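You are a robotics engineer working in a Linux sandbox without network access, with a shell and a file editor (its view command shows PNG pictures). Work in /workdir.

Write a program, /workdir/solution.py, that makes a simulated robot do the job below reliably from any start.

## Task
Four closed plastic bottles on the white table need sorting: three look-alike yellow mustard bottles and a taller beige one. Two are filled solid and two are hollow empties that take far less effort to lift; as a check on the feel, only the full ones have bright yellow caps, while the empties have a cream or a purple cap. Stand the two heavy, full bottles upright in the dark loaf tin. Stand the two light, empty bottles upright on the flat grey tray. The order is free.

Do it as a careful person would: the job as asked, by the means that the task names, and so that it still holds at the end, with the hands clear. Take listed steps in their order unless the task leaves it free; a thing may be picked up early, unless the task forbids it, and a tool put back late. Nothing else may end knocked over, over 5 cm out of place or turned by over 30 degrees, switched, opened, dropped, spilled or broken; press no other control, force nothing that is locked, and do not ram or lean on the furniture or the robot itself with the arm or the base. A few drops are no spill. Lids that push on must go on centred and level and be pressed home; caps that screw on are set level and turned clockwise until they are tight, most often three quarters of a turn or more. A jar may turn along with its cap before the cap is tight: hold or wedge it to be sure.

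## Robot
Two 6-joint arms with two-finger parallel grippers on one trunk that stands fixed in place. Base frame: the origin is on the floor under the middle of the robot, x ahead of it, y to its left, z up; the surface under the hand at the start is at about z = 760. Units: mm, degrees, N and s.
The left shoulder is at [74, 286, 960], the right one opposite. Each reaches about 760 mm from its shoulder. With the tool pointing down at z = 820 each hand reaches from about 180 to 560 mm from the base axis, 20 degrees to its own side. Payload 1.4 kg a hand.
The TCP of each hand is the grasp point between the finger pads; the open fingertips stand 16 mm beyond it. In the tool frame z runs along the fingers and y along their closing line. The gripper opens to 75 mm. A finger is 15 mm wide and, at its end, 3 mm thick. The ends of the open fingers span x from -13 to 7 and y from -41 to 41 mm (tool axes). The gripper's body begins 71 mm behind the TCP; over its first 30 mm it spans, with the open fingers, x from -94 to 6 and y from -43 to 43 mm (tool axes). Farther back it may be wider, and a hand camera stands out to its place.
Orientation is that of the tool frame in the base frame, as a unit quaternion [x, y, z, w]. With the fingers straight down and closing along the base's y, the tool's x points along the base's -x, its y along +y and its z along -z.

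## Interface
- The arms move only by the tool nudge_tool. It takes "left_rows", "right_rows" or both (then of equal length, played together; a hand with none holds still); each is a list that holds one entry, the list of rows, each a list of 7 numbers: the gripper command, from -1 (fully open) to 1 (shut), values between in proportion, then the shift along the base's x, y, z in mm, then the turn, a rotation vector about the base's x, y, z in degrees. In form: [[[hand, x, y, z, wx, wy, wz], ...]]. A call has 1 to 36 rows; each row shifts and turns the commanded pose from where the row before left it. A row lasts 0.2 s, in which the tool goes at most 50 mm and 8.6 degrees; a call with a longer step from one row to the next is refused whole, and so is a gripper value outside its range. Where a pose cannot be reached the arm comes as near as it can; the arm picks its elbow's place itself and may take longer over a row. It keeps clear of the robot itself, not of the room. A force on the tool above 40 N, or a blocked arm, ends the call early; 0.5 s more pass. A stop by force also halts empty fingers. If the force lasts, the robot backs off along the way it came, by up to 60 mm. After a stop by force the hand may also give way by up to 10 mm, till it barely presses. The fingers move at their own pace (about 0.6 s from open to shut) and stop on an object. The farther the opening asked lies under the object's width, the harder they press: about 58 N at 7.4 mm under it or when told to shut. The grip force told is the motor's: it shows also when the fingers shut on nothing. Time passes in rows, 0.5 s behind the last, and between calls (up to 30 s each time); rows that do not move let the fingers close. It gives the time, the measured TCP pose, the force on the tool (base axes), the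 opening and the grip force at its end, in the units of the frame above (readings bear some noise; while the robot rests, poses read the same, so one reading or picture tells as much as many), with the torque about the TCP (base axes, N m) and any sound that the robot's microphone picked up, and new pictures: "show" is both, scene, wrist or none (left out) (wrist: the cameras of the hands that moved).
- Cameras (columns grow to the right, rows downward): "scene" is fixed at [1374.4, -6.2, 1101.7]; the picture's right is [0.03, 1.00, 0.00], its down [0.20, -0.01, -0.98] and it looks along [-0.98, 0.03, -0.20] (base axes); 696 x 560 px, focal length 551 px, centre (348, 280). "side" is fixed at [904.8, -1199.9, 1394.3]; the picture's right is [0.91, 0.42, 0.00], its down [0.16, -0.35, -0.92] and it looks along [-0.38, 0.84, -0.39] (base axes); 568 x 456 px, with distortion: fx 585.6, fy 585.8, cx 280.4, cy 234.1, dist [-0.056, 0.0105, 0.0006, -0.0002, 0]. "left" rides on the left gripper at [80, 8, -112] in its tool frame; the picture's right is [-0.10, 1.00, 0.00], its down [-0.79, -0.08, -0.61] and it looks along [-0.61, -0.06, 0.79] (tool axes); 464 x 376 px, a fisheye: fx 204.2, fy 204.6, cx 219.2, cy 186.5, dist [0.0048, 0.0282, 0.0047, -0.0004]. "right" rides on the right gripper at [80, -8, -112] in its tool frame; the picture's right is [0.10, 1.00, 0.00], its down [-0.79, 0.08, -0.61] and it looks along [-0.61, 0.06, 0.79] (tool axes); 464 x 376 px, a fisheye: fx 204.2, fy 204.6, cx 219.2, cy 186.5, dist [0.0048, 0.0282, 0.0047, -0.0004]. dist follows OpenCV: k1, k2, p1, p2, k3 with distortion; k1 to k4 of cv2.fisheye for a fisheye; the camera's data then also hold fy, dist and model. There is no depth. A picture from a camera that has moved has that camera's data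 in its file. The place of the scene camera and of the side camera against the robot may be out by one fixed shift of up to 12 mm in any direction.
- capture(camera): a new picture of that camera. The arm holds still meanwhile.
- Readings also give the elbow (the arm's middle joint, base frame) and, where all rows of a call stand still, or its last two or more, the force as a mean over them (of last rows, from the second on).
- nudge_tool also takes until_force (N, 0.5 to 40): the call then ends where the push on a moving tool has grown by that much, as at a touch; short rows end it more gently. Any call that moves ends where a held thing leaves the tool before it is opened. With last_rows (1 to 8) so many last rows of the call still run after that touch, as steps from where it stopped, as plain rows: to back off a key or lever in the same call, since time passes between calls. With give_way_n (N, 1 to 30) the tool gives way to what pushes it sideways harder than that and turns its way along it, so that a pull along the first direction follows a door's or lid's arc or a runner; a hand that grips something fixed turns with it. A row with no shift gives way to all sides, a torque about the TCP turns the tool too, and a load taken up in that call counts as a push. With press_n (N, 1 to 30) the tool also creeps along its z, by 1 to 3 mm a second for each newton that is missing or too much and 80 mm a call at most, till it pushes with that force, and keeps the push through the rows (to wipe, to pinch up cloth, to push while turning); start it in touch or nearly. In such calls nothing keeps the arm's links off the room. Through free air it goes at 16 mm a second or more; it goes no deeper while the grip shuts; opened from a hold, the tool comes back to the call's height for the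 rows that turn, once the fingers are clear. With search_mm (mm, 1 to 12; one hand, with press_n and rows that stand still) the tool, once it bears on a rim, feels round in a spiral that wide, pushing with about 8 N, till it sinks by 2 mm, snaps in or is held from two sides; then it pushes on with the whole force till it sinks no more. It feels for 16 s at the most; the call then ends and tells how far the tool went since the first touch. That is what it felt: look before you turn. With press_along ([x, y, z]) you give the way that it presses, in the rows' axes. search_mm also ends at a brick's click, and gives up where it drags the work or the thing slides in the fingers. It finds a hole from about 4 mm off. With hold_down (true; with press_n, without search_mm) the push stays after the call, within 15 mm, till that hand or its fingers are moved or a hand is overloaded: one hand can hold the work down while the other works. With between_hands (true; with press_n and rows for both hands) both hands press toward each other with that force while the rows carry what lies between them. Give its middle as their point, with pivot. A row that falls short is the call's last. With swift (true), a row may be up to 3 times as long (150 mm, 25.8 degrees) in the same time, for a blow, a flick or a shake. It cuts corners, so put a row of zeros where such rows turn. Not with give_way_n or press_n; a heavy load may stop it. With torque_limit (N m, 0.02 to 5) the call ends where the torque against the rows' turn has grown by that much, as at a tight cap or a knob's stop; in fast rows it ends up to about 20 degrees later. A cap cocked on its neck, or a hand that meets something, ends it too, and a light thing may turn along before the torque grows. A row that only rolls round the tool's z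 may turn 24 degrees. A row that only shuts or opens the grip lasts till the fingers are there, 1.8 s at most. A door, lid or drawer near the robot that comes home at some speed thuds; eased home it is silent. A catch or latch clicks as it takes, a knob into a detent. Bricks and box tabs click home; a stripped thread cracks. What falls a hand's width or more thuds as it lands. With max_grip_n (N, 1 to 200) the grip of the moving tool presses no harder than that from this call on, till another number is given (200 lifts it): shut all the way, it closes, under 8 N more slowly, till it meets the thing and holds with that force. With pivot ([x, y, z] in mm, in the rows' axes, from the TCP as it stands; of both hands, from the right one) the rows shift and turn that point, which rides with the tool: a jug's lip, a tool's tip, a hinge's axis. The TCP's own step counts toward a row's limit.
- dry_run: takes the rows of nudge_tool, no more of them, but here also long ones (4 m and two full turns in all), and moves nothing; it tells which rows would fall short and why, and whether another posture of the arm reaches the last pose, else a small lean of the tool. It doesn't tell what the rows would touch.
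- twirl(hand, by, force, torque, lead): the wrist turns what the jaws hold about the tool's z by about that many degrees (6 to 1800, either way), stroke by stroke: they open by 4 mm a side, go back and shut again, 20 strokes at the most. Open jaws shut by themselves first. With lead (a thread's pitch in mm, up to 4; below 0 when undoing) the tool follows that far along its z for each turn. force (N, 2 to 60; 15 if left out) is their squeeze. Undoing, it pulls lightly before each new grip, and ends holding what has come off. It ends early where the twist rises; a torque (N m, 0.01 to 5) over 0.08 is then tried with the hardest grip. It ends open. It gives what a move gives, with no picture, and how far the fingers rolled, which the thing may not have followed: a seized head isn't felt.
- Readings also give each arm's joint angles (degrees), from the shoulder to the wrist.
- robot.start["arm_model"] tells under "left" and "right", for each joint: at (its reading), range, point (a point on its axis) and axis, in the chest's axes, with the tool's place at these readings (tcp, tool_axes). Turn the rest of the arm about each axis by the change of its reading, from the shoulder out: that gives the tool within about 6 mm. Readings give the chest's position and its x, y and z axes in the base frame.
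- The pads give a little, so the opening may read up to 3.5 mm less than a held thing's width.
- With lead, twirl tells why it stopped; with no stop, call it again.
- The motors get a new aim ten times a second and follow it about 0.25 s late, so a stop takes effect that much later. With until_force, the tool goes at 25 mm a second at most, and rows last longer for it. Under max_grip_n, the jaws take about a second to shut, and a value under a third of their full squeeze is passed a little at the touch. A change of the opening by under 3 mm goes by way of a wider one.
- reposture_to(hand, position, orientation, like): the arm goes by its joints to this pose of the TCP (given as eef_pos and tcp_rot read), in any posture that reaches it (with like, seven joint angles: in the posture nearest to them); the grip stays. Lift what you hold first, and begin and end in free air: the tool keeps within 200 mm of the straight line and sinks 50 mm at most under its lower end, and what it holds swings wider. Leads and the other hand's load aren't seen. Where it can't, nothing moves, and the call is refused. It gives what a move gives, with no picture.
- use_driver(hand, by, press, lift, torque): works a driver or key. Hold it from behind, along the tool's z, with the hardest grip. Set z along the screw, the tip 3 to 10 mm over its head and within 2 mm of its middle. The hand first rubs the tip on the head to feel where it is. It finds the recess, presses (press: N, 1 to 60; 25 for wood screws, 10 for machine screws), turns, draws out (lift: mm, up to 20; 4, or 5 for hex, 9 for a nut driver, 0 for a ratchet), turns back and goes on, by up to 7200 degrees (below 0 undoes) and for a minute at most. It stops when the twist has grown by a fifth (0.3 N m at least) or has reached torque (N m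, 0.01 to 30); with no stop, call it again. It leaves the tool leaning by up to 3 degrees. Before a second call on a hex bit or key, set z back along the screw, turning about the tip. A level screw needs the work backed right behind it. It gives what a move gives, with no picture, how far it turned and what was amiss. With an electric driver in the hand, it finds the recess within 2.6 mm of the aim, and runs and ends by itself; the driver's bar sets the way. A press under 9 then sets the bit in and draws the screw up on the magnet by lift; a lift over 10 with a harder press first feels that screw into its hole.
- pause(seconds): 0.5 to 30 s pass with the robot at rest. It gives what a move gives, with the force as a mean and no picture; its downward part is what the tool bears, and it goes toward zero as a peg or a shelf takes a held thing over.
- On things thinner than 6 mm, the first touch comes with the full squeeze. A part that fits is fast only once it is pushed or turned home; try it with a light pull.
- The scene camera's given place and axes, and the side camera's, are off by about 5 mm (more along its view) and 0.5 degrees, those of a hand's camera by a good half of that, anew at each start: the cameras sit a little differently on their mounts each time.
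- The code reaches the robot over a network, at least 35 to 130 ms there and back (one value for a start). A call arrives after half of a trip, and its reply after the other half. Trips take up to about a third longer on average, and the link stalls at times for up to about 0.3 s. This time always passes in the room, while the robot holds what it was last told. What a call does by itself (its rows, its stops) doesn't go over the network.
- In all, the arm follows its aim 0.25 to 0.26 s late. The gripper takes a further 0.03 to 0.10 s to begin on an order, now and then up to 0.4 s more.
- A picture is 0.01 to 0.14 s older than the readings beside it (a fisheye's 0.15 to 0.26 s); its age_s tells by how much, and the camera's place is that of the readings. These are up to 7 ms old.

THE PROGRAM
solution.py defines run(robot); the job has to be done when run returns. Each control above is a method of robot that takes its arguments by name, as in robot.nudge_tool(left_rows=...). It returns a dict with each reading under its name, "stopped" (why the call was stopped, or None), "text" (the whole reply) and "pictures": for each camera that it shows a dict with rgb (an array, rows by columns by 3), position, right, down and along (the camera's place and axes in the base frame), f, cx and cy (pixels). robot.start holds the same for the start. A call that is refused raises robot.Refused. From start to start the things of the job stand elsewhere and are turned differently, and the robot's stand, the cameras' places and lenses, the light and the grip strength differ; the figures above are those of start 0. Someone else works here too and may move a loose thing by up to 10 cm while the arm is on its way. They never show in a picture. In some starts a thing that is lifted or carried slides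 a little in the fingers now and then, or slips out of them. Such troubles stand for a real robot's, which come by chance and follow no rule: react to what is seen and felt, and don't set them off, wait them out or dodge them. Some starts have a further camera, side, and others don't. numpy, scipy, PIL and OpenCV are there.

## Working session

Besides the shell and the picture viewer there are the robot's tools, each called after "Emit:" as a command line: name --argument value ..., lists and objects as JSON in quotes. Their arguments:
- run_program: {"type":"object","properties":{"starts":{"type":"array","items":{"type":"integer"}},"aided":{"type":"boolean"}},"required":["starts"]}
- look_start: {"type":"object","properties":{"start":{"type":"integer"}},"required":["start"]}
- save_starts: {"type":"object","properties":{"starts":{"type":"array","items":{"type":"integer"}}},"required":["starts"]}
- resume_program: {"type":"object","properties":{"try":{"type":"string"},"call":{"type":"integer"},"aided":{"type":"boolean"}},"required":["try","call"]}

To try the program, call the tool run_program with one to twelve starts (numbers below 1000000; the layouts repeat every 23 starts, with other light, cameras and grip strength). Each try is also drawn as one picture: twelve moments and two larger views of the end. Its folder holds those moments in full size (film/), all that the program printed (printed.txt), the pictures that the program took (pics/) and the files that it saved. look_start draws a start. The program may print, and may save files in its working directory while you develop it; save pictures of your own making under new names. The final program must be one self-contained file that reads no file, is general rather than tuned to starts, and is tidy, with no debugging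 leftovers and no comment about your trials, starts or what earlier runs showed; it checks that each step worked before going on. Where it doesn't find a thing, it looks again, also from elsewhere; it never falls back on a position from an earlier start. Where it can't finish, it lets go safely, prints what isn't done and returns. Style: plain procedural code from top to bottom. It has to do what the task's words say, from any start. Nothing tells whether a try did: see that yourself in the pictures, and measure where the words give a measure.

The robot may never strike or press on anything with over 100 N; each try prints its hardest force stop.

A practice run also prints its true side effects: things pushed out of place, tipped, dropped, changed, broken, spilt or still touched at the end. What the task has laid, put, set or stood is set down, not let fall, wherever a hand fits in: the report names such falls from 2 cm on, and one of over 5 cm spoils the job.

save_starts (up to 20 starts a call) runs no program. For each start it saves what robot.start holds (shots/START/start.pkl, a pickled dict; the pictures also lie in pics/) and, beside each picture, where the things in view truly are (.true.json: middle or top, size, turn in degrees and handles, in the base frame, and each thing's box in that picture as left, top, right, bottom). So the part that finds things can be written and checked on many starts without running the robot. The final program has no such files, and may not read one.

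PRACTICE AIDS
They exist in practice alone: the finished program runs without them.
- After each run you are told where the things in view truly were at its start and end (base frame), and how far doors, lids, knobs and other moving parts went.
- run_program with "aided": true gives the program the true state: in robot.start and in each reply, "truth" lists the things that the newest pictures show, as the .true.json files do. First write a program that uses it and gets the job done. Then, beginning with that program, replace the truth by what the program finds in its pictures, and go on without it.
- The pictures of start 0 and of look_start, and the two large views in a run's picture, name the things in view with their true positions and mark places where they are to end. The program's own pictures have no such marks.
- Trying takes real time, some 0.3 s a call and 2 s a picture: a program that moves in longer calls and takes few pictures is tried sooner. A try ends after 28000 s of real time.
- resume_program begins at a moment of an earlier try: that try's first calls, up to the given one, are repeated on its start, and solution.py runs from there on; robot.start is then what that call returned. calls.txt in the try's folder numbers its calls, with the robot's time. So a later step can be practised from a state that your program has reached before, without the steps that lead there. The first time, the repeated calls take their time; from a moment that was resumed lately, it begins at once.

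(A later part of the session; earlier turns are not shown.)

View /workdir/view/a.png

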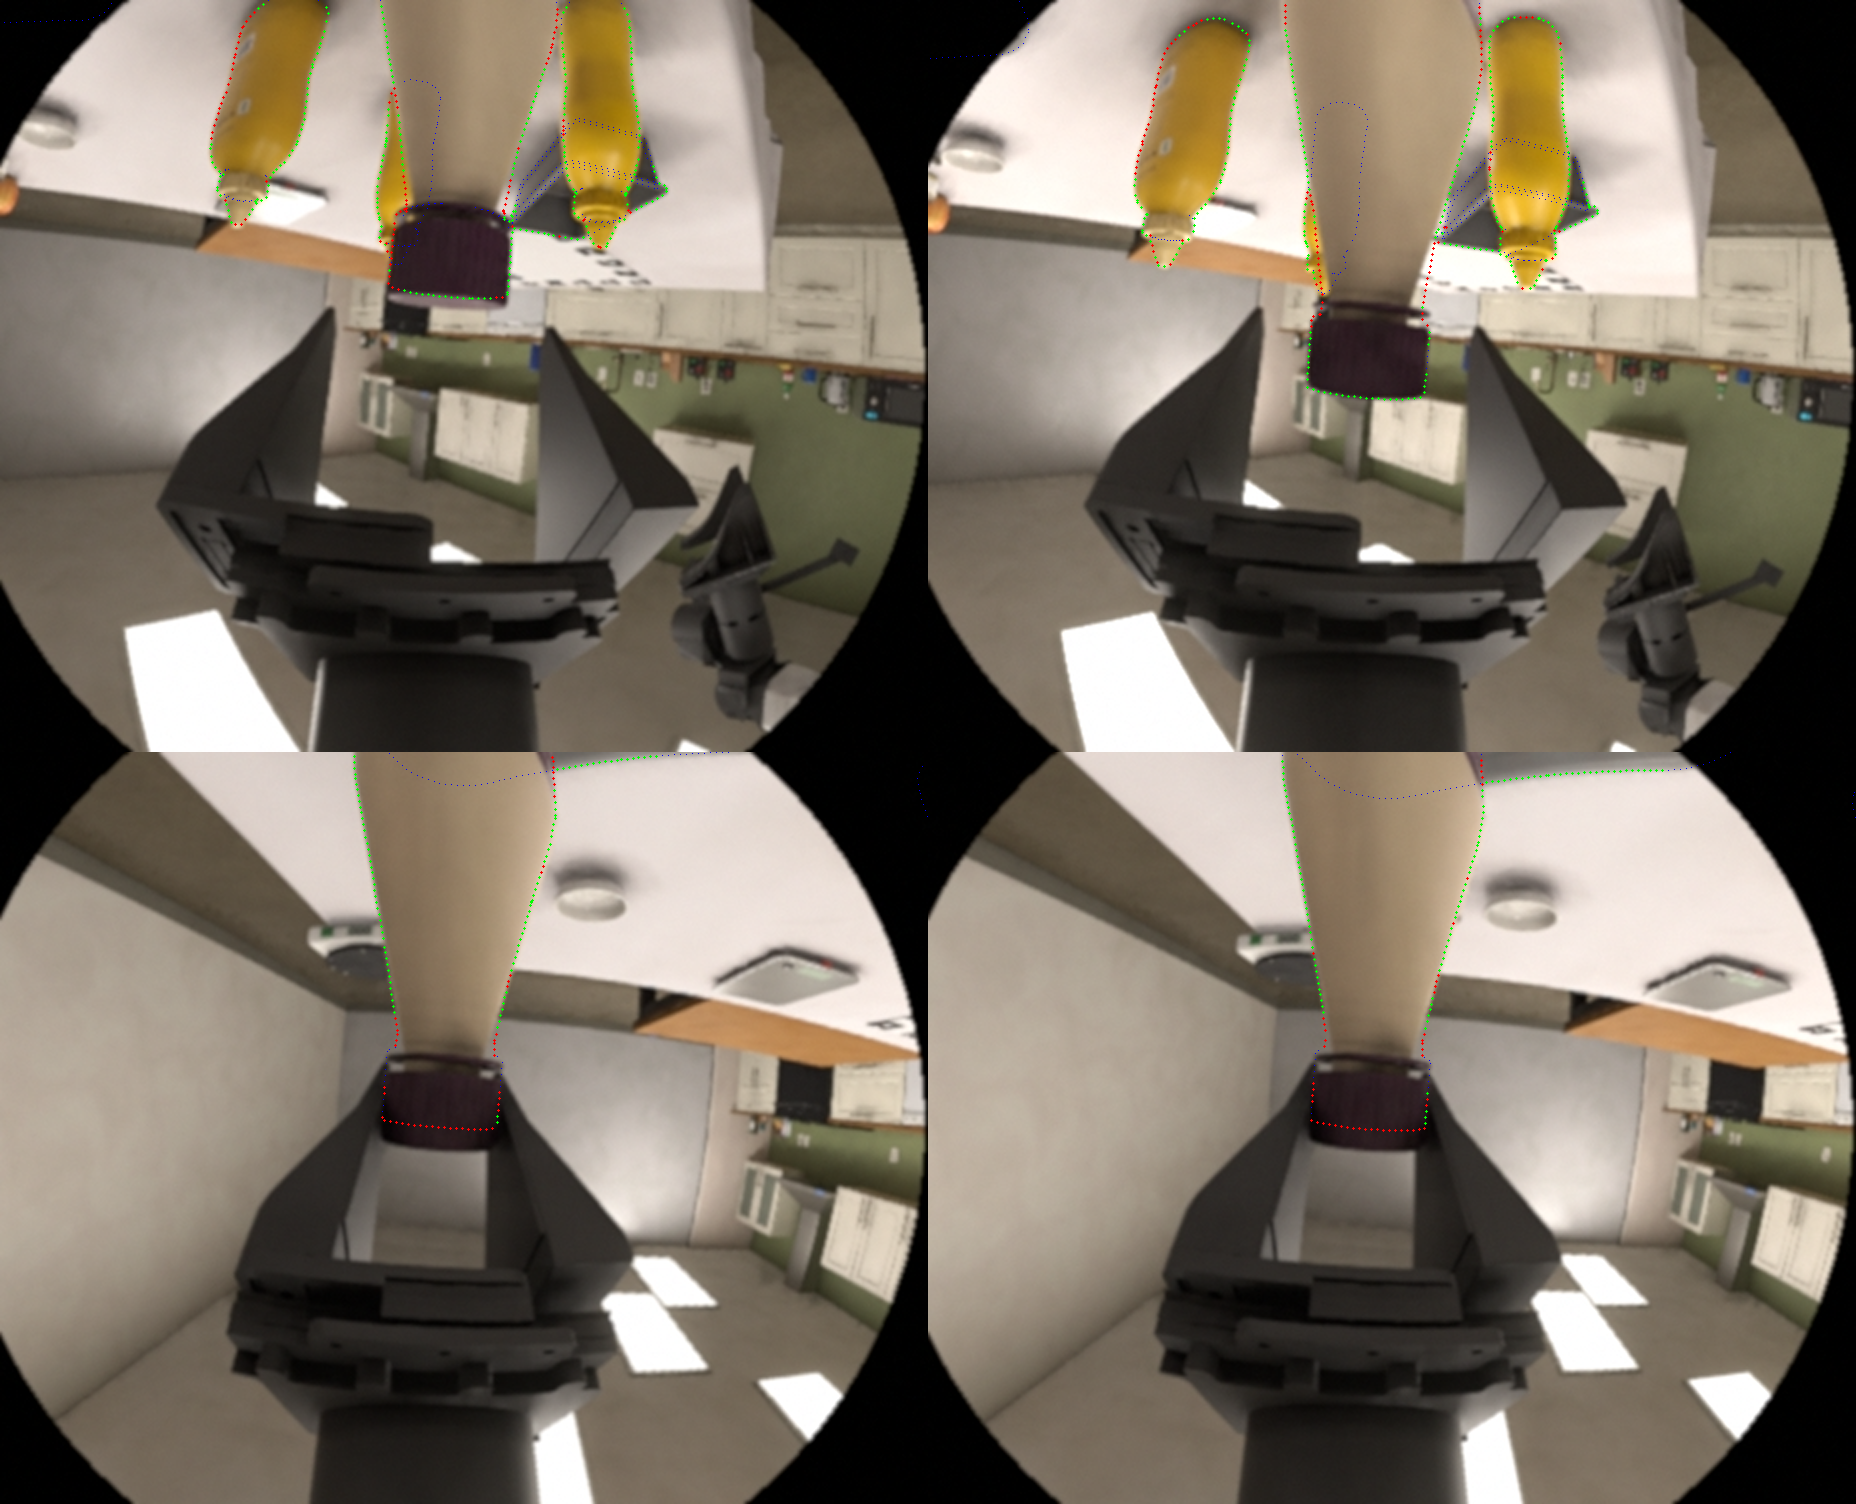

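Emit:
run_program --starts '[0,1,2,3,4,5,6,7]' --aided true

```text
start 0: the program ran to its end; ended at 300 s after 223 calls; force stops 0; side effects: none; picture: runs/008_start0/film.png
truly, at the start (base frame, mm): cleanser bottle middle [281.0, -74.0, 881.0], turned -57.0 degrees; object tray middle [529.0, -347.0, 771.0], turned -17.0 degrees; mild mustard bottle middle [360.0, 168.0, 840.0], turned 4.0 degrees; mustard bottle middle [466.0, -5.0, 840.0], turned 39.0 degrees; honey mustard bottle middle [656.0, -37.0, 840.0], turned -67.0 degrees; cleanser cap middle [281.0, -74.0, 995.0], turned -57.0 degrees; nozzle cap middle [360.0, 168.0, 929.0], turned 4.0 degrees; nozzle cap middle [466.0, -5.0, 929.0], turned 39.0 degrees; nozzle cap middle [656.0, -37.0, 929.0], turned -67.0 degrees; loaf tin middle [464.0, 378.0, 795.0], turned -26.0 degrees
truly, at the end (base frame, mm): cleanser bottle middle [473.0, -326.0, 885.0], turned -113.0 degrees; object tray middle [529.0, -347.0, 771.0], turned -17.0 degrees; mild mustard bottle middle [419.0, 399.0, 844.0], turned -3.0 degrees; loaf tin top [464.0, 378.0, 764.0], turned -26.0 degrees; mustard bottle middle [508.0, 349.0, 844.0], turned 5.0 degrees; honey mustard bottle middle [609.0, -397.0, 844.0], turned -108.0 degrees; cleanser cap middle [473.0, -326.0, 999.0], turned -113.0 degrees; nozzle cap middle [419.0, 399.0, 933.0], turned -3.0 degrees; nozzle cap middle [508.0, 349.0, 933.0], turned 5.0 degrees; nozzle cap middle [609.0, -397.0, 933.0], turned -108.0 degrees; loaf tin middle [464.0, 378.0, 795.0], turned -26.0 degrees
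truly, parts that move: kitchen scale tare button slides from 0 (shut) to 2 (open) mm: -0 at the start, -0 to -0 on the way, -0 at the end
  1.3  0.6 -0.5 -1.8] tool [418.6 401.5 944.3 -28.8  -1.4  37.4]
         TRUTH clean([473,-326,885],-113,0) honey([609,-397,844],-108,0) loaf([464,378,795],-26,0) mild([420,400,855],-3,0) musta([508,349,844],5,0) objec([529,-347,771],-17,0)
< home_in True
> set_down  left [356s]
      #208 t285 l g1 n5 d[  0.3   0.1 -10.7  -0.    0.   -0. ] p[421.3, 400.6, 935.9] F[1.15, 1.96, -2.08] op 35.6  
      #209 t287 l g1 n6 d[-11.6  -1.6 -15.2  -0.5   3.8   0.5] p[418.3, 400.5, 931.7] F[-1.79, -1.26, -1.28] op 35.6  
      #210 t288 l g1 n3 d[ 0.  0. -3.  0.  0.  0.] p[418.3, 400.3, 931.6] F[-0.37, 0.42, 1.1] op 35.3  
   look #211 left tray(532,-349,0.1;164,0.1)49/56 tin(462,380,0.0;154,0.0)113/116 tall(475,-327,4.0;68,0.0)43/57 mustF(506,351,4.0;5,0.0)8/21 must(611,-396,4.0;73,0.0)29/37 mustF(416,402,4.3;179,0.2)103/119
         left err [-1.2  0.2  2.   0.6 -0.5 -2.1] tool [417.1 400.5 933.6 -28.9  -1.2  37.5]
         TRUTH clean([473,-326,885],-113,0) honey([609,-397,844],-108,0) loaf([464,378,795],-26,0) mild([419,399,844],-3,0) musta([508,349,844],5,0) objec([529,-347,771],-17,0)
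< set_down True
> let_go  left [362s]
      #212 t291 l g-1 n5 d[0. 0. 0. 0. 0. 0.] p[417.9, 401.0, 931.6] F[-0.09, 0.22, -0.32] op 74.9  
      #213 t293 l g-1 n8 d[ 0.  0. 70. -0. -0. -0.] p[420.0, 400.8, 993.6] F[-0.24, -0.19, -2.6] op 74.9  
   look #217 scene,right,left,side tray(531,-348,0.1;164,0.1)337/439 tin(462,380,0.0;154,0.0)200/224 tall(475,-327,4.0;68,0.0)307/388 mustF(506,351,4.0;5,0.0)121/153 must(612,-398,4.0;73,0.0)285/318 mustF(417,401,4.0;180,0.0)151/189
         TRUTH clean([473,-326,885],-113,0) honey([609,-397,844],-108,0) loaf([464,378,795],-26,0) mild([419,399,844],-3,0) musta([508,349,844],5,0) objec([529,-347,771],-17,0)
> travel  left [ 330.  380. 1130.  -15.    0.   30.] [368s]
      #218 t298 l g-1 n9 d[-90.1 -20.8 135.    3.2   6.3  13.8] p[332.3, 378.5, 1134.4] F[-2.68, -0.15, -3.86] op 74.9  
      #219 t299 l g-1 n3 d[-2.4  1.5 -5.8  0.   0.9  0.1] p[329.8, 379.6, 1128.4] F[2.03, 1.37, 3.31] op 74.9  
< travel True
   look #223 scene,right,left,side tray(531,-348,0.1;164,0.1)345/440 tin(462,380,0.0;154,0.0)202/226 tall(475,-327,4.0;68,0.0)321/390 mustF(506,351,4.0;6,0.0)110/144 must(611,-398,4.0;73,0.0)283/318 mustF(416,401,4.0;179,0.0)139/165
         TRUTH clean([473,-326,885],-113,0) honey([609,-397,844],-108,0) loaf([464,378,795],-26,0) mild([419,399,844],-3,0) musta([508,349,844],5,0) objec([529,-347,771],-17,0)
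real time 377.28244853019714

start 1: the program ran to its end; ended at 338 s after 253 calls; force stops 0; side effects: none; picture: runs/008_start1/film.png
truly, at the start (base frame, mm): cleanser bottle middle [512.0, -30.0, 881.0], turned 144.0 degrees; object tray middle [603.0, -414.0, 771.0], turned 87.0 degrees; mild mustard bottle middle [424.0, 190.0, 840.0], turned 87.0 degrees; loaf tin top [623.0, 352.0, 764.0], turned 174.0 degrees; mustard bottle middle [679.0, 85.0, 840.0], turned 8.0 degrees; honey mustard bottle middle [663.0, -32.0, 840.0], turned -127.0 degrees; nozzle cap middle [424.0, 190.0, 929.0], turned 87.0 degrees; cleanser cap middle [512.0, -30.0, 995.0], turned 144.0 degrees; nozzle cap middle [663.0, -32.0, 929.0], turned -127.0 degrees; nozzle cap middle [679.0, 85.0, 929.0], turned 8.0 degrees
truly, at the end (base frame, mm): cleanser bottle middle [640.0, -485.0, 885.0], turned 82.0 degrees; object tray middle [603.0, -414.0, 771.0], turned 87.0 degrees; mild mustard bottle middle [562.0, 355.0, 844.0], turned 141.0 degrees; mustard bottle middle [668.0, 345.0, 844.0], turned 22.0 degrees; honey mustard bottle middle [595.0, -338.0, 844.0], turned 175.0 degrees; nozzle cap middle [562.0, 355.0, 933.0], turned 141.0 degrees; nozzle cap middle [595.0, -338.0, 933.0], turned 175.0 degrees; cleanser cap middle [640.0, -485.0, 999.0], turned 82.0 degrees; nozzle cap middle [668.0, 345.0, 933.0], turned 22.0 degrees
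truly, parts that move: kitchen scale tare button slides from 0 (shut) to 2 (open) mm: -0 at the start, -0 to -0 on the way, -0 at the end; scale power button slides from 0 (shut) to 2 (open) mm: -0 at the start, -0 to -0 on the way, -0 at the end
      TRUTH clean([640,-485,885],82,0) honey([595,-338,844],175,0) loaf([623,352,795],174,0) mild([570,359,854],141,1) musta([668,345,844],22,0) objec([603,-414,771],87,0)
< home_in True
> set_down  left [418s]
      #237 t321 l g1 n5 d[  0.4   0.  -10.6  -0.    0.    0. ] p[572.7, 359.6, 946.2] F[3.53, 0.59, -2.41] op 35.8  
      #238 t323 l g1 n6 d[-17.2  -2.  -30.6  -0.7   6.1  -0.1] p[566.0, 358.2, 936.1] F[1.37, 0.51, 0.26] op 35.8  
      #239 t324 l g1 n3 d[ 0.  0. -3.  0.  0.  0.] p[566.1, 358.1, 935.9] F[1.85, 0.9, 1.92] op 35.8  
   look #240 left tray(607,-415,0.0;88,0.1)0/0 tin(628,352,0.0;-6,0.1)100/102 tall(643,-485,4.0;82,0.0)0/0 mustF(566,356,5.8;139,1.4)87/118 must(599,-337,4.0;-7,0.0)0/0 mustF(672,346,4.0;23,0.0)12/25
         left err [ 5.6  0.5 -4.1 -1.3  2.1  1. ] tool [571.7 358.6 931.8  11.9  -2.   43.4]
         TRUTH clean([640,-485,885],82,0) honey([595,-338,844],175,0) loaf([623,352,795],174,0) mild([565,357,845],141,2) musta([668,345,844],22,0) objec([603,-414,771],87,0)
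< set_down True
> let_go  left [425s]
      #241 t327 l g-1 n5 d[0. 0. 0. 0. 0. 0.] p[567.2, 358.3, 936.6] F[-0.28, 0.25, 0.02] op 74.6  
      #242 t329 l g-1 n8 d[ 0.  0. 70.  0.  0.  0.] p[571.8, 359.0, 1002.6] F[1.84, 0.42, -1.06] op 74.6  
   look #246 scene,right,left,side tray(607,-415,0.0;88,0.1)310/360 tin(628,353,0.0;-6,0.1)197/239 tall(643,-485,4.0;82,0.0)271/297 mustF(565,356,4.0;138,0.0)144/191 must(599,-337,4.0;-7,0.0)199/229 mustF(672,346,4.0;24,0.0)115/159
         TRUTH clean([640,-485,885],82,0) honey([595,-338,844],175,0) loaf([623,352,795],174,0) mild([562,355,844],141,0) musta([668,345,844],22,0) objec([603,-414,771],87,0)
> travel  left [ 330.  380. 1130.  -15.    0.   30.] [432s]
      #247 t335 l g-1 n14 d[-245.7   23.1  133.1    4.7   14.3  -26.8] p[325.1, 380.4, 1145.2] F[-2.73, -1.56, -4.84] op 74.6  
      #248 t336 l g-1 n3 d[ 1.   1.7 -9.5  0.7  1.4 -0.1] p[324.5, 382.0, 1139.0] F[-0.19, 1.06, 1.64] op 74.6  
      #249 t338 l g-1 n3 d[ 1.6  0.1 -3.3 -0.  -0.1  0. ] p[326.0, 381.6, 1134.5] F[0.28, 1.2, 2.21] op 74.6  
< travel True
   look #253 scene,right,left,side tray(607,-415,0.0;88,0.1)320/412 tin(628,353,0.0;-6,0.1)183/227 tall(643,-485,4.0;82,0.0)289/327 mustF(565,356,4.0;137,0.0)114/148 must(599,-337,4.0;-7,0.0)228/271 mustF(672,346,4.0;24,0.0)91/135
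         TRUTH clean([640,-485,885],82,0) honey([595,-338,844],175,0) mild([562,355,844],141,0) musta([668,345,844],22,0) objec([603,-414,771],87,0)
real time 440.572208404541

start 2: the program ran to its end; ended at 384 s after 285 calls; force stops 0; side effects: none; picture: runs/008_start2/film.png
truly, at the start (base frame, mm): cleanser bottle middle [407.0, 2.0, 881.0], turned -109.0 degrees; object tray middle [536.0, -329.0, 771.0], turned 23.0 degrees; mild mustard bottle middle [428.0, 158.0, 840.0], turned -117.0 degrees; mustard bottle middle [633.0, 148.0, 840.0], turned 34.0 degrees; honey mustard bottle middle [608.0, -16.0, 840.0], turned 170.0 degrees; nozzle cap middle [428.0, 158.0, 929.0], turned -117.0 degrees; cleanser cap middle [407.0, 2.0, 995.0], turned -109.0 degrees; nozzle cap middle [633.0, 148.0, 929.0], turned 34.0 degrees; nozzle cap middle [608.0, -16.0, 929.0], turned 170.0 degrees; loaf tin middle [561.0, 367.0, 795.0], turned 38.0 degrees
truly, at the end (base frame, mm): cleanser bottle middle [617.0, -343.0, 885.0], turned -161.0 degrees; object tray middle [536.0, -329.0, 771.0], turned 23.0 degrees; mild mustard bottle middle [606.0, 399.0, 844.0], turned -110.0 degrees; mustard bottle middle [525.0, 338.0, 844.0], turned 65.0 degrees; honey mustard bottle middle [470.0, -341.0, 844.0], turned 89.0 degrees; nozzle cap middle [470.0, -341.0, 933.0], turned 89.0 degrees; nozzle cap middle [525.0, 338.0, 933.0], turned 65.0 degrees; cleanser cap middle [617.0, -343.0, 999.0], turned -161.0 degrees; nozzle cap middle [606.0, 399.0, 933.0], turned -110.0 degrees; loaf tin middle [561.0, 367.0, 795.0], turned 38.0 degrees
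truly, parts that move: kitchen scale tare button slides from 0 (shut) to 2 (open) mm: -0 at the start, -0 to -0 on the way, -0 at the end; scale power button slides from 0 (shut) to 2 (open) mm: -0 at the start, -0 to -0 on the way, -0 at the end
.7] tool [526.  335.1 943.8  21.1   1.5  55.7]
         TRUTH clean([617,-343,885],-161,0) honey([470,-341,844],89,0) loaf([561,367,795],38,0) mild([606,399,844],-110,0) musta([524,337,857],63,1) objec([536,-329,771],23,0)
< home_in True
> set_down  left [444s]
      #267 t368 l g1 n6 d[  0.5  -0.  -13.7   0.    0.    0. ] p[527.9, 337.8, 922.3] F[0.1, 0.09, -1.01] op 35.9  
      #268 t370 l g1 n6 d[-17.5  -1.6 -28.8  -0.3   6.1  -0.6] p[527.1, 337.8, 921.3] F[2.59, -0.17, 3.11] op 35.9  
      #269 t371 l g1 n3 d[ 0.  0. -3.  0.  0.  0.] p[527.3, 337.9, 921.1] F[0.47, -0.12, 4.42] op 35.9  
   look #273 left,scene,right,side tray(538,-330,0.0;22,0.1)304/415 tin(566,366,0.0;38,0.0)181/200 tall(620,-346,4.0;19,0.0)226/309 mustF(527,336,4.1;64,0.7)155/159 must(472,-343,4.0;91,0.0)188/199 mustF(610,397,4.0;68,0.0)112/154
         left err [-1.3 -1.9  9.5 -2.1 -2.7 -0.8] tool [526.  336.  930.6  21.4   1.4  56.1]
         TRUTH clean([617,-343,885],-161,0) honey([470,-341,844],89,0) loaf([561,367,795],38,0) mild([606,399,844],-110,0) musta([525,338,844],64,1) objec([536,-329,771],23,0)
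< set_down True
> let_go  left [454s]
      #274 t375 l g-1 n5 d[0. 0. 0. 0. 0. 0.] p[528.0, 338.0, 920.5] F[-0.95, -0.1, 1.48] op 74.9  
      #275 t377 l g-1 n8 d[ 0.  0. 70.  0.  0.  0.] p[527.0, 338.4, 978.0] F[-0.12, 0.07, -3.12] op 74.9  
   look #279 scene,right,left,side tray(538,-330,0.0;22,0.1)295/415 tin(565,365,0.0;38,0.0)156/179 tall(620,-346,4.0;19,0.0)226/308 mustF(529,337,4.0;64,0.0)167/171 must(472,-343,4.0;91,0.0)194/201 mustF(610,397,4.0;68,0.0)122/168
         TRUTH clean([617,-343,885],-161,0) honey([470,-341,844],89,0) loaf([561,367,795],38,0) mild([606,399,844],-110,0) musta([525,338,844],65,0) objec([536,-329,771],23,0)
> travel  left [ 330.  380. 1130.  -15.    0.   30.] [460s]
      #280 t383 l g-1 n13 d[-199.5   42.7  144.8   -1.9   25.1  -36.7] p[328.5, 379.1, 1129.3] F[-2.04, -2.14, -4.5] op 74.9  
      #281 t384 l g-1 n3 d[-1.   2.  -6.5  0.9  0.6 -0.4] p[327.8, 382.1, 1123.3] F[3.06, 1.22, 3.77] op 74.9  
< travel True
   look #285 scene,right,left,side tray(538,-330,0.0;22,0.1)350/477 tin(565,366,0.0;38,0.0)166/188 tall(620,-346,4.0;19,0.0)262/358 mustF(529,337,4.0;63,0.0)134/145 must(472,-343,4.0;91,0.0)231/243 mustF(610,397,4.0;68,0.0)130/149
         TRUTH clean([617,-343,885],-161,0) honey([470,-341,844],89,0) loaf([561,367,795],38,0) mild([606,399,844],-110,0) musta([525,338,844],65,0) objec([536,-329,771],23,0)
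real time 467.6569821834564

start 3: the program ran to its end; ended at 315 s after 235 calls; force stops 0; side effects: none; picture: runs/008_start3/film.png
truly, at the start (base frame, mm): cleanser bottle middle [483.0, 56.0, 881.0], turned -143.0 degrees; object tray middle [487.0, -322.0, 771.0], turned 90.0 degrees; mild mustard bottle middle [380.0, 140.0, 840.0], turned -93.0 degrees; loaf tin top [491.0, 390.0, 764.0], turned 29.0 degrees; mustard bottle middle [498.0, 193.0, 840.0], turned 83.0 degrees; honey mustard bottle middle [657.0, 93.0, 840.0], turned 58.0 degrees; nozzle cap middle [380.0, 140.0, 929.0], turned -93.0 degrees; cleanser cap middle [483.0, 56.0, 995.0], turned -143.0 degrees; nozzle cap middle [498.0, 193.0, 929.0], turned 83.0 degrees; loaf tin middle [491.0, 390.0, 795.0], turned 29.0 degrees; nozzle cap middle [657.0, 93.0, 929.0], turned 58.0 degrees
truly, at the end (base frame, mm): cleanser bottle middle [521.0, -400.0, 885.0], turned -174.0 degrees; object tray middle [487.0, -322.0, 771.0], turned 90.0 degrees; mild mustard bottle middle [540.0, 415.0, 844.0], turned -120.0 degrees; mustard bottle middle [448.0, 367.0, 844.0], turned 55.0 degrees; honey mustard bottle middle [472.0, -246.0, 844.0], turned 14.0 degrees; cleanser cap middle [521.0, -400.0, 999.0], turned -174.0 degrees; nozzle cap middle [448.0, 367.0, 933.0], turned 55.0 degrees; nozzle cap middle [472.0, -246.0, 933.0], turned 14.0 degrees; nozzle cap middle [540.0, 415.0, 933.0], turned -120.0 degrees; loaf tin middle [491.0, 390.0, 795.0], turned 29.0 degrees
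truly, parts that move: kitchen scale tare button slides from 0 (shut) to 2 (open) mm: -0 at the start, -0 to -0 on the way, -0 at the end; scale power button slides from 0 (shut) to 2 (open) mm: -0 at the start, -0 to -0 on the way, -0 at the end
    left err [  9.6   6.5 -15.    3.7   0.9   1.1] tool [ 470.7 -241.5  938.6  -60.6    0.2   69.1]
         TRUTH clean([521,-400,885],-174,0) honey([470,-243,856],14,0) mild([540,415,844],-120,0) musta([448,367,844],55,0) objec([487,-322,771],90,0)
< home_in True
> set_down  left [390s]
      #220 t297 l g1 n5 d[  0.   -0.1 -11.    0.    0.   -0. ] p[461.3, -248.4, 943.2] F[0.6, 0.06, 1.48] op 35.4  
      #221 t299 l g1 n6 d[-1.   1.4 -6.1  0.8  0.6  0. ] p[461.2, -248.7, 941.9] F[0.24, 0.31, 1.96] op 35.4  
      #222 t300 l g1 n3 d[ 0.  0. -3.  0.  0.  0.] p[461.2, -249.2, 941.9] F[-2.49, 3.56, 1.37] op 35.4  
   look #223 left tray(491,-322,0.0;91,0.2)61/71 tin(489,392,0.0;30,0.1)0/0 tall(525,-400,4.0;4,0.0)0/0 mustF(446,368,4.0;56,0.0)0/0 must(471,-244,3.4;15,0.8)118/141 mustF(538,417,4.0;61,0.0)0/0
         left err [  7.7   6.4 -15.    3.3   0.5   0.6] tool [ 468.9 -242.8  926.9  -61.     0.3   70.3]
         DRIFT left [-0.9  0.1  1.   0.  -0.  -0.1]
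         TRUTH clean([521,-400,885],-174,0) honey([471,-245,844],14,1) mild([540,415,844],-120,0) musta([448,367,844],55,0) objec([487,-322,771],90,0)
< set_down True
> let_go  left [399s]
      #224 t302 l g-1 n5 d[0. 0. 0. 0. 0. 0.] p[462.0, -248.8, 942.7] F[0.18, -0.03, 0.2] op 74.9  
      #225 t304 l g-1 n8 d[ 0.  0. 70.  0. -0. -0.] p[461.2, -248.3, 987.6] F[-1.5, 2.16, -2.8] op 74.9  
   look #229 scene,right,left,side tray(491,-322,0.0;90,0.2)322/404 tin(489,392,0.0;30,0.1)80/128 tall(525,-400,4.0;4,0.0)250/326 mustF(446,369,4.0;55,0.0)77/100 must(473,-246,4.0;15,0.0)261/323 mustF(538,417,4.0;61,0.0)61/92
         TRUTH clean([521,-400,885],-174,0) honey([472,-246,844],14,0) mild([540,415,844],-120,0) musta([448,367,844],55,0) objec([487,-322,771],90,0)
> travel  left [ 330.  380. 1130.  -15.    0.   30.] [406s]
      #230 t314 l g-1 n28 d[-123.   615.   153.7    8.7   35.6   46.4] p[336.8, 364.8, 1154.4] F[-1.38, -2.09, -3.29] op 74.9  
      #231 t315 l g-1 n3 d[  1.4   1.9 -13.1  -0.1   1.4  -0.1] p[337.2, 365.8, 1142.2] F[1.18, 0.2, 2.36] op 74.9  
< travel True
   look #235 scene,right,left,side tray(490,-322,0.0;90,0.2)324/420 tin(489,392,0.0;30,0.1)121/210 tall(524,-400,4.0;4,0.0)238/311 mustF(446,369,4.0;55,0.0)113/153 must(474,-246,4.0;15,0.0)215/261 mustF(538,418,4.0;61,0.0)112/150
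         TRUTH clean([521,-400,885],-174,0) honey([472,-246,844],14,0) loaf([491,390,795],29,0) mild([540,415,844],-120,0) musta([448,367,844],55,0) objec([487,-322,771],90,0)
real time 416.4593725204468

start 4: the program ran to its end; ended at 349 s after 264 calls; force stops 0; side effects: none; picture: runs/008_start4/film.png
truly, at the start (base frame, mm): cleanser bottle middle [590.0, -226.0, 881.0], turned -15.0 degrees; object tray middle [546.0, -462.0, 771.0], turned -176.0 degrees; mild mustard bottle middle [408.0, -17.0, 840.0], turned -151.0 degrees; loaf tin top [445.0, 233.0, 764.0], turned 89.0 degrees; mustard bottle middle [542.0, 12.0, 840.0], turned -178.0 degrees; honey mustard bottle middle [679.0, 13.0, 840.0], turned 45.0 degrees; nozzle cap middle [408.0, -17.0, 929.0], turned -151.0 degrees; cleanser cap middle [590.0, -226.0, 995.0], turned -15.0 degrees; nozzle cap middle [542.0, 12.0, 929.0], turned -178.0 degrees; loaf tin middle [445.0, 233.0, 795.0], turned 89.0 degrees; nozzle cap middle [679.0, 13.0, 929.0], turned 45.0 degrees
truly, at the end (base frame, mm): cleanser bottle middle [626.0, -478.0, 885.0], turned -58.0 degrees; object tray middle [546.0, -462.0, 771.0], turned -176.0 degrees; mild mustard bottle middle [459.0, 285.0, 844.0], turned -92.0 degrees; loaf tin top [445.0, 233.0, 764.0], turned 89.0 degrees; mustard bottle middle [438.0, 183.0, 844.0], turned -100.0 degrees; honey mustard bottle middle [480.0, -452.0, 844.0], turned 52.0 degrees; nozzle cap middle [459.0, 285.0, 933.0], turned -92.0 degrees; nozzle cap middle [480.0, -452.0, 933.0], turned 52.0 degrees; nozzle cap middle [438.0, 183.0, 933.0], turned -100.0 degrees; cleanser cap middle [626.0, -478.0, 999.0], turned -58.0 degrees; loaf tin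 middle [445.0, 233.0, 795.0], turned 89.0 degrees
truly, parts that move: kitchen scale tare button slides from 0 (shut) to 2 (open) mm: -0 at the start, -0 to -0 on the way, -0 at the end; scale power button slides from 0 (shut) to 2 (open) mm: -0 at the start, -0 to -0 on the way, -0 at the end
 -0.64, 0.98] op 35.5  
      #248 t334 r g1 n3 d[ 0.  0. -3.  0.  0.  0.] p[480.0, -460.6, 934.4] F[-0.83, -0.55, 2.4] op 35.5  
   look #249 right tray(547,-459,0.1;3,0.3)48/64 tin(445,236,0.0;87,0.0)25/29 tall(631,-477,4.0;118,0.0)78/104 mustF(461,288,4.0;86,0.0)15/15 mustF(439,185,4.0;77,0.0)17/19 must(486,-444,5.0;52,3.6)84/124
         right err [-0.6 15.2 -5.3 -0.8  0.5 -0.9] tool [ 479.4 -445.4  929.1   26.6    0.3   65.9]
         TRUTH clean([626,-478,885],-58,0) honey([487,-451,847],52,5) loaf([445,233,795],89,0) mild([459,285,844],-92,0) musta([438,183,844],-100,0) objec([546,-462,771],-176,0)
< set_down True
> let_go  right [417s]
      #250 t336 r g-1 n5 d[0. 0. 0. 0. 0. 0.] p[480.1, -460.5, 933.9] F[-1.7, 1.33, 1.07] op 74.8  
      #251 t338 r g-1 n8 d[ 0.  0. 70.  0.  0. -0.] p[479.4, -459.7, 990.4] F[-0.1, 1.26, -3.17] op 74.8  
   look #255 scene,right,left,side tray(548,-460,0.1;4,0.3)381/445 tin(446,236,0.0;88,0.0)151/175 tall(627,-476,4.0;119,0.0)335/433 mustF(460,288,4.0;86,0.0)119/150 mustF(440,185,4.0;77,0.0)113/144 must(481,-450,4.0;52,0.0)256/336
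         TRUTH clean([626,-478,885],-58,0) honey([480,-452,844],52,0) loaf([445,233,795],89,0) mild([459,285,844],-92,0) musta([438,183,844],-100,0) objec([546,-462,771],-176,0)
> travel  right [ 330. -380. 1130.   15.    0.   30.] [425s]
      #256 t344 r g-1 n14 d[-158.8   69.4  153.1   -9.7   33.7  -12.5] p[321.2, -390.4, 1148.3] FNone op 74.8  ['right hand out of reach, approached as far as the arm can: row 12 (row 12: joint 4 at its end (1 is at the shoulder); short by 3.0 mm and 2.0 degrees)']
      #257 t345 r g-1 n3 d[-0.6  0.1 -4.8  0.2  2.5  0.1] p[320.9, -390.3, 1146.0] F[-2.29, 0.72, -3.26] op 74.8  
      #258 t346 r g-1 n3 d[-0.3  0.  -2.5  0.1  1.7 -0.1] p[321.0, -390.5, 1144.9] F[-0.66, -0.7, 0.5] op 74.8  
      #259 t347 r g-1 n3 d[-0.4  0.2 -1.4  0.4  1.4 -0.1] p[321.4, -390.3, 1143.8] F[-0.5, 0.1, 0.87] op 74.8  
      #260 t349 r g-1 n3 d[-0.8  0.  -0.3  0.3  1.3 -0.1] p[321.0, -389.5, 1141.4] F[-0.41, -0.27, 0.4] op 74.8  
< travel True
   look #264 scene,right,left,side tray(548,-460,0.1;4,0.3)441/535 tin(446,236,0.0;88,0.0)154/177 tall(627,-476,4.0;119,0.0)312/400 mustF(460,288,4.0;85,0.0)121/157 mustF(441,185,4.0;77,0.0)110/135 must(481,-450,4.0;51,0.0)253/303
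         TRUTH clean([626,-478,885],-58,0) honey([480,-452,844],52,0) loaf([445,233,795],89,0) mild([459,285,844],-92,0) musta([438,183,844],-100,0) objec([546,-462,771],-176,0)
real time 436.1841621398926

start 5: the program ran to its end; ended at 379 s after 283 calls; force stops 0; side effects: none; picture: runs/008_start5/film.png
truly, at the start (base frame, mm): cleanser bottle middle [487.0, 192.0, 881.0], turned 163.0 degrees; object tray middle [474.0, -182.0, 771.0], turned 4.0 degrees; mild mustard bottle middle [376.0, 389.0, 840.0], turned 75.0 degrees; loaf tin top [466.0, 588.0, 764.0], turned 29.0 degrees; mustard bottle middle [493.0, 406.0, 840.0], turned -6.0 degrees; honey mustard bottle middle [681.0, 332.0, 840.0], turned -40.0 degrees; nozzle cap middle [376.0, 389.0, 929.0], turned 75.0 degrees; cleanser cap middle [487.0, 192.0, 995.0], turned 163.0 degrees; nozzle cap middle [493.0, 406.0, 929.0], turned -6.0 degrees; nozzle cap middle [681.0, 332.0, 929.0], turned -40.0 degrees; loaf tin middle [466.0, 588.0, 795.0], turned 29.0 degrees
truly, at the end (base frame, mm): cleanser bottle middle [568.0, -199.0, 885.0], turned 94.0 degrees; object tray middle [474.0, -182.0, 771.0], turned 4.0 degrees; mild mustard bottle middle [424.0, 563.0, 844.0], turned 53.0 degrees; mustard bottle middle [512.0, 615.0, 844.0], turned 58.0 degrees; honey mustard bottle middle [414.0, -193.0, 844.0], turned -86.0 degrees; nozzle cap middle [414.0, -193.0, 933.0], turned -86.0 degrees; nozzle cap middle [424.0, 563.0, 933.0], turned 53.0 degrees; cleanser cap middle [568.0, -199.0, 999.0], turned 94.0 degrees; nozzle cap middle [512.0, 615.0, 933.0], turned 58.0 degrees; loaf tin middle [466.0, 588.0, 795.0], turned 29.0 degrees
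truly, parts that move: kitchen scale tare button slides from 0 (shut) to 2 (open) mm: -0 at the start, -0 to -0 on the way, -0 at the end; scale power button slides from 0 (shut) to 2 (open) mm: -0 at the start, -0 to -0 on the way, -0 at the end
      left err [-4.  -0.9  4.7  0.7 -1.2 -1.7] tool [419.1 558.8 946.3  25.3   0.3  39.8]
         TRUTH clean([568,-199,885],94,0) honey([414,-193,844],-86,0) loaf([466,588,795],29,0) mild([423,563,858],53,1) musta([512,615,844],58,0) objec([474,-182,771],4,0)
< home_in True
> set_down  left [474s]
      #268 t363 l g1 n6 d[  0.4   0.3 -13.7  -0.    0.   -0. ] p[421.8, 560.1, 929.1] F[0.41, -0.44, -1.96] op 35.4  
      #269 t365 l g1 n6 d[-13.2  -9.2 -22.1  -2.9   4.1   0.1] p[422.2, 559.1, 927.8] F[-0.95, -0.98, 2.2] op 35.4  
      #270 t366 l g1 n3 d[ 0.  0. -3.  0.  0.  0.] p[422.7, 559.1, 927.6] F[0.91, 0.14, 4.65] op 35.4  
   look #271 left tray(473,-187,0.0;4,0.1)0/0 tin(464,586,0.0;29,0.1)104/106 tall(566,-204,4.0;94,0.0)0/0 mustF(421,560,4.5;56,0.8)94/128 must(413,-197,4.0;95,0.0)0/0 mustF(511,612,4.0;58,0.0)13/21
         left err [-2.9 -1.6  5.4  0.9 -1.2 -1.8] tool [419.8 557.5 933.   25.2   0.1  40. ]
         TRUTH clean([568,-199,885],94,0) honey([414,-193,844],-86,0) loaf([466,588,795],29,0) mild([423,562,845],53,1) musta([512,615,844],58,0) objec([474,-182,771],4,0)
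< set_down True
> let_go  left [479s]
      #272 t369 l g-1 n5 d[0. 0. 0. 0. 0. 0.] p[423.2, 558.1, 928.1] F[-0.03, 0.01, -0.07] op 74.5  
      #273 t371 l g-1 n8 d[ 0.  0. 70.  0. -0. -0.] p[421.6, 558.4, 981.6] F[0.29, -0.34, -3.15] op 74.5  
   look #277 scene,right,left,side tray(473,-187,0.0;4,0.1)185/251 tin(465,585,0.0;29,0.1)236/257 tall(566,-204,4.0;94,0.0)187/221 mustF(422,560,4.0;55,0.0)175/197 must(412,-198,4.0;95,0.0)117/148 mustF(511,613,4.0;60,0.0)130/169
         TRUTH clean([568,-199,885],94,0) honey([414,-193,844],-86,0) loaf([466,588,795],29,0) mild([424,563,844],53,0) musta([512,615,844],58,0) objec([474,-182,771],4,0)
> travel  left [ 330.  380. 1130.  -15.    0.   30.] [485s]
      #278 t377 l g-1 n13 d[ -90.  -179.6  143.6    3.5    9.2  -40.2] p[331.4, 380.5, 1135.2] F[-2.68, -1.04, -4.4] op 74.5  
      #279 t379 l g-1 n3 d[  0.2  -1.7 -10.    0.3   1.3  -0.1] p[331.5, 378.9, 1124.4] F[1.31, 1.99, 2.69] op 74.5  
< travel True
   look #283 scene,right,left,side tray(473,-187,0.0;4,0.1)282/372 tin(465,586,0.0;29,0.1)220/240 tall(566,-205,4.0;94,0.0)252/284 mustF(422,560,4.0;55,0.0)148/166 must(413,-197,4.0;95,0.0)202/243 mustF(511,613,4.0;60,0.0)119/162
         TRUTH clean([568,-199,885],94,0) honey([414,-193,844],-86,0) loaf([466,588,795],29,0) mild([424,563,844],53,0) musta([512,615,844],58,0) objec([474,-182,771],4,0)
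real time 493.2562413215637

start 6: the program ran to its end; ended at 388 s after 306 calls; force stops 0; side effects: none; picture: runs/008_start6/film.png
truly, at the start (base frame, mm): cleanser bottle middle [542.0, 90.0, 881.0], turned 159.0 degrees; object tray middle [636.0, -195.0, 771.0], turned 74.0 degrees; mild mustard bottle middle [434.0, 216.0, 840.0], turned 109.0 degrees; loaf tin top [602.0, 455.0, 764.0], turned 15.0 degrees; mustard bottle middle [629.0, 215.0, 840.0], turned -65.0 degrees; honey mustard bottle middle [733.0, 179.0, 840.0], turned -64.0 degrees; nozzle cap middle [434.0, 216.0, 929.0], turned 109.0 degrees; cleanser cap middle [542.0, 90.0, 995.0], turned 159.0 degrees; nozzle cap middle [629.0, 215.0, 929.0], turned -65.0 degrees
truly, at the end (base frame, mm): cleanser bottle middle [639.0, -271.0, 885.0], turned 145.0 degrees; object tray middle [636.0, -195.0, 771.0], turned 74.0 degrees; mild mustard bottle middle [543.0, 437.0, 844.0], turned 167.0 degrees; mustard bottle middle [649.0, 465.0, 844.0], turned -16.0 degrees; honey mustard bottle middle [614.0, -110.0, 844.0], turned -104.0 degrees; nozzle cap middle [543.0, 437.0, 933.0], turned 167.0 degrees; cleanser cap middle [639.0, -271.0, 999.0], turned 145.0 degrees; nozzle cap middle [649.0, 465.0, 933.0], turned -16.0 degrees; nozzle cap middle [614.0, -110.0, 933.0], turned -104.0 degrees; loaf tin middle [602.0, 455.0, 795.0], turned 15.0 degrees
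truly, parts that move: kitchen scale tare button slides from 0 (shut) to 2 (open) mm: -0 at the start, -0 to -0 on the way, -0 at the end; scale power button slides from 0 (shut) to 2 (open) mm: -0 at the start, -0 to -0 on the way, -0 at the end
  0.2  0.   0.  -0.1]
         TRUTH clean([639,-271,885],145,0) honey([616,-109,855],-104,1) mild([543,437,844],167,0) musta([649,465,844],-16,0) objec([636,-195,771],74,0)
< home_in True
> set_down  left [460s]
      #291 t372 l g1 n5 d[ 0.  -0.  -9.9  0.   0.  -0. ] p[615.7, -121.2, 953.4] F[4.64, -3.11, -0.14] op 33.9  
      #292 t373 l g1 n6 d[-1.2  0.9 -6.5  0.6  0.8  0. ] p[614.5, -120.8, 949.6] F[2.44, -1.48, -1.07] op 33.9  
      #293 t375 l g1 n3 d[ 0.  0. -3.  0.  0.  0.] p[614.3, -120.8, 949.1] F[4.01, -2.65, -0.19] op 33.9  
   look #294 left tray(641,-200,0.0;74,0.0)48/48 tin(610,452,0.0;15,0.0)0/0 tall(642,-282,4.0;145,0.0)78/84 mustF(550,434,4.0;165,0.0)0/0 must(613,-113,6.6;72,0.3)100/135 mustF(658,462,4.0;-21,0.0)0/0
         left err [ -9.7   7.6 -20.7   2.5   0.9   0.3] tool [ 604.6 -113.2  928.4  -42.1    0.4   74.3]
         DRIFT left [-1.3  0.5  0.1  0.1  0.  -0.1]
         TRUTH clean([639,-271,885],145,0) honey([613,-109,848],-104,1) mild([543,437,844],167,0) musta([649,465,844],-16,0) objec([636,-195,771],74,0)
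< set_down True
> let_go  left [464s]
      #295 t377 l g-1 n5 d[0. 0. 0. 0. 0. 0.] p[614.1, -120.9, 949.1] F[4.29, -2.54, -0.22] op 75.0  
      #296 t379 l g-1 n8 d[ 0.  0. 70.  0. -0. -0.] p[615.3, -120.9, 1012.4] F[-2.12, 1.64, -3.26] op 75.0  
   look #300 scene,right,left,side tray(640,-201,0.0;74,0.0)213/277 tin(610,452,0.0;15,0.0)147/161 tall(641,-278,4.0;144,0.0)304/347 mustF(550,434,4.0;165,0.0)80/100 must(618,-116,4.0;76,0.0)245/274 mustF(658,462,4.0;-21,0.0)80/86
         DRIFT left [-1.3  0.3  0.2  0.1 -0.  -0. ]
         TRUTH clean([639,-271,885],145,0) honey([614,-110,844],-104,0) mild([543,437,844],167,0) musta([649,465,844],-16,0) objec([636,-195,771],74,0)
> travel  left [ 330.  380. 1130.  -15.    0.   30.] [470s]
      #301 t386 l g-1 n23 d[-267.   495.5  126.    14.4   41.    28.7] p[346.7, 371.1, 1152.6] F[-2.99, -2.41, -5.81] op 75.0  
      #302 t388 l g-1 n3 d[  1.6   3.5 -14.2  -0.1   1.4  -0.4] p[348.7, 375.0, 1140.2] F[1.71, -0.22, 3.07] op 75.0  
< travel True
   look #306 scene,right,left,side tray(640,-201,0.0;74,0.0)264/332 tin(610,452,0.0;15,0.0)201/225 tall(641,-278,4.0;144,0.0)253/289 mustF(550,434,4.0;164,0.0)108/133 must(618,-115,4.0;78,0.0)206/234 mustF(657,462,4.0;-21,0.0)114/126
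         TRUTH clean([639,-271,885],145,0) honey([614,-110,844],-104,0) loaf([602,455,795],15,0) mild([543,437,844],167,0) musta([649,465,844],-16,0) objec([636,-195,771],74,0)
real time 477.7850937843323

start 7: the program ran to its end; ended at 366 s after 260 calls; force stops 0; side effects: none; picture: runs/008_start7/film.png
truly, at the start (base frame, mm): cleanser bottle middle [529.0, 57.0, 881.0], turned -51.0 degrees; object tray middle [574.0, -159.0, 771.0], turned 3.0 degrees; mild mustard bottle middle [482.0, 180.0, 840.0], turned 18.0 degrees; loaf tin top [452.0, 521.0, 764.0], turned -5.0 degrees; mustard bottle middle [650.0, 277.0, 840.0], turned -99.0 degrees; honey mustard bottle middle [734.0, 152.0, 840.0], turned 59.0 degrees; nozzle cap middle [482.0, 180.0, 929.0], turned 18.0 degrees; cleanser cap middle [529.0, 57.0, 995.0], turned -51.0 degrees; nozzle cap middle [650.0, 277.0, 929.0], turned -99.0 degrees; loaf tin middle [452.0, 521.0, 795.0], turned -5.0 degrees
truly, at the end (base frame, mm): cleanser bottle middle [657.0, -169.0, 885.0], turned -87.0 degrees; object tray middle [574.0, -159.0, 771.0], turned 3.0 degrees; mild mustard bottle middle [514.0, 519.0, 844.0], turned 25.0 degrees; loaf tin top [452.0, 521.0, 764.0], turned -5.0 degrees; mustard bottle middle [406.0, 529.0, 844.0], turned -10.0 degrees; honey mustard bottle middle [504.0, -152.0, 844.0], turned 59.0 degrees; nozzle cap middle [406.0, 529.0, 933.0], turned -10.0 degrees; nozzle cap middle [514.0, 519.0, 933.0], turned 25.0 degrees; nozzle cap middle [504.0, -152.0, 933.0], turned 59.0 degrees; loaf tin middle [452.0, 521.0, 795.0], turned -5.0 degrees; cleanser cap middle [657.0, -169.0, 999.0], turned -87.0 degrees
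truly, parts that move: kitchen scale tare button slides from 0 (shut) to 2 (open) mm: -0 at the start, -0 to -0 on the way, -0 at the end
6 -0.1] p[511.3, -141.0, 919.7] F[1.16, -2.18, 0.86] op 35.8  
      #243 t347 l g1 n3 d[ 0.  0. -3.  0.  0.  0.] p[509.9, -140.9, 917.7] F[0.59, -0.91, 1.74] op 35.8  
      #244 t348 l g1 n3 d[ 0.  0. -3.  0.  0.  0.] p[510.3, -140.6, 914.8] F[-0.71, 0.33, 2.04] op 35.8  
      #245 t349 l g1 n3 d[ 0.  0. -3.  0.  0.  0.] p[510.4, -140.1, 911.0] F[-1.05, 1.01, 1.58] op 35.8  
      #246 t350 l g1 n3 d[ 0.  0. -3.  0.  0.  0.] p[510.6, -140.7, 908.4] F[-1.24, 0.88, 1.76] op 35.8  
      #247 t352 l g1 n3 d[ 0.  0. -3.  0.  0.  0.] p[511.0, -141.2, 908.2] F[-0.91, 1.16, 2.25] op 35.8  
   look #248 left tray(573,-166,0.0;3,0.1)58/58 tin(453,515,0.0;175,0.0)0/0 tall(653,-176,4.0;91,0.0)23/31 must(505,-157,3.8;60,1.0)112/137 mustF(514,514,4.0;27,0.0)0/0 mustF(407,524,4.0;171,0.0)0/0
         left err [-13.3 -11.2  19.   -2.6  -3.4  -0.9] tool [ 497.7 -152.4  927.2  -21.6   -0.3   74.8]
         TRUTH clean([657,-169,885],-87,0) honey([501,-150,845],59,2) loaf([452,521,764],-5,None) mild([514,519,844],25,0) musta([406,529,844],-10,0) objec([574,-159,771],3,0)
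< set_down True
> let_go  left [431s]
      #249 t354 l g-1 n5 d[0. 0. 0. 0. 0. 0.] p[511.0, -141.5, 907.8] F[-2.1, 2.32, 1.51] op 74.6  
      #250 t356 l g-1 n8 d[ 0.  0. 70.  0. -0.  0.] p[510.9, -141.1, 960.3] F[0.07, 0.46, -3.25] op 74.6  
   look #254 scene,right,left,side tray(573,-166,0.0;3,0.1)264/350 tin(453,515,0.0;175,0.0)92/109 tall(654,-176,4.0;91,0.0)282/349 must(504,-158,4.0;59,0.0)193/250 mustF(513,514,4.0;27,0.0)45/69 mustF(407,524,4.0;170,0.0)38/61
         TRUTH clean([657,-169,885],-87,0) honey([504,-152,844],59,0) loaf([452,521,764],-5,None) mild([514,519,844],25,0) musta([406,529,844],-10,0) objec([574,-159,771],3,0)
> travel  left [ 330.  380. 1130.  -15.    0.   30.] [437s]
      #255 t364 l g-1 n24 d[-183.1  539.   149.3   12.7   41.4    6.6] p[326.9, 396.5, 1122.0] F[-2.71, -2.14, -4.75] op 74.6  
      #256 t366 l g-1 n3 d[  0.9   1.4 -12.4   0.4   1.   -0.7] p[328.2, 397.7, 1109.9] F[1.61, 0.62, 2.46] op 74.6  
< travel True
   caps [0.64, 0.2, 0.19]
   look #260 scene,right,left,side tray(574,-166,0.0;3,0.1)274/379 tin(453,516,0.0;175,0.0)154/184 tall(655,-176,4.0;92,0.0)272/336 must(504,-158,4.0;58,0.0)185/197 mustF(514,513,4.0;28,0.0)109/149 mustF(406,525,4.0;169,0.0)90/137
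         TRUTH clean([657,-169,885],-87,0) honey([504,-152,844],59,0) loaf([452,521,795],-5,0) mild([514,519,844],25,0) musta([406,529,844],-10,0) objec([574,-159,771],3,0)
real time 448.42222332954407
```

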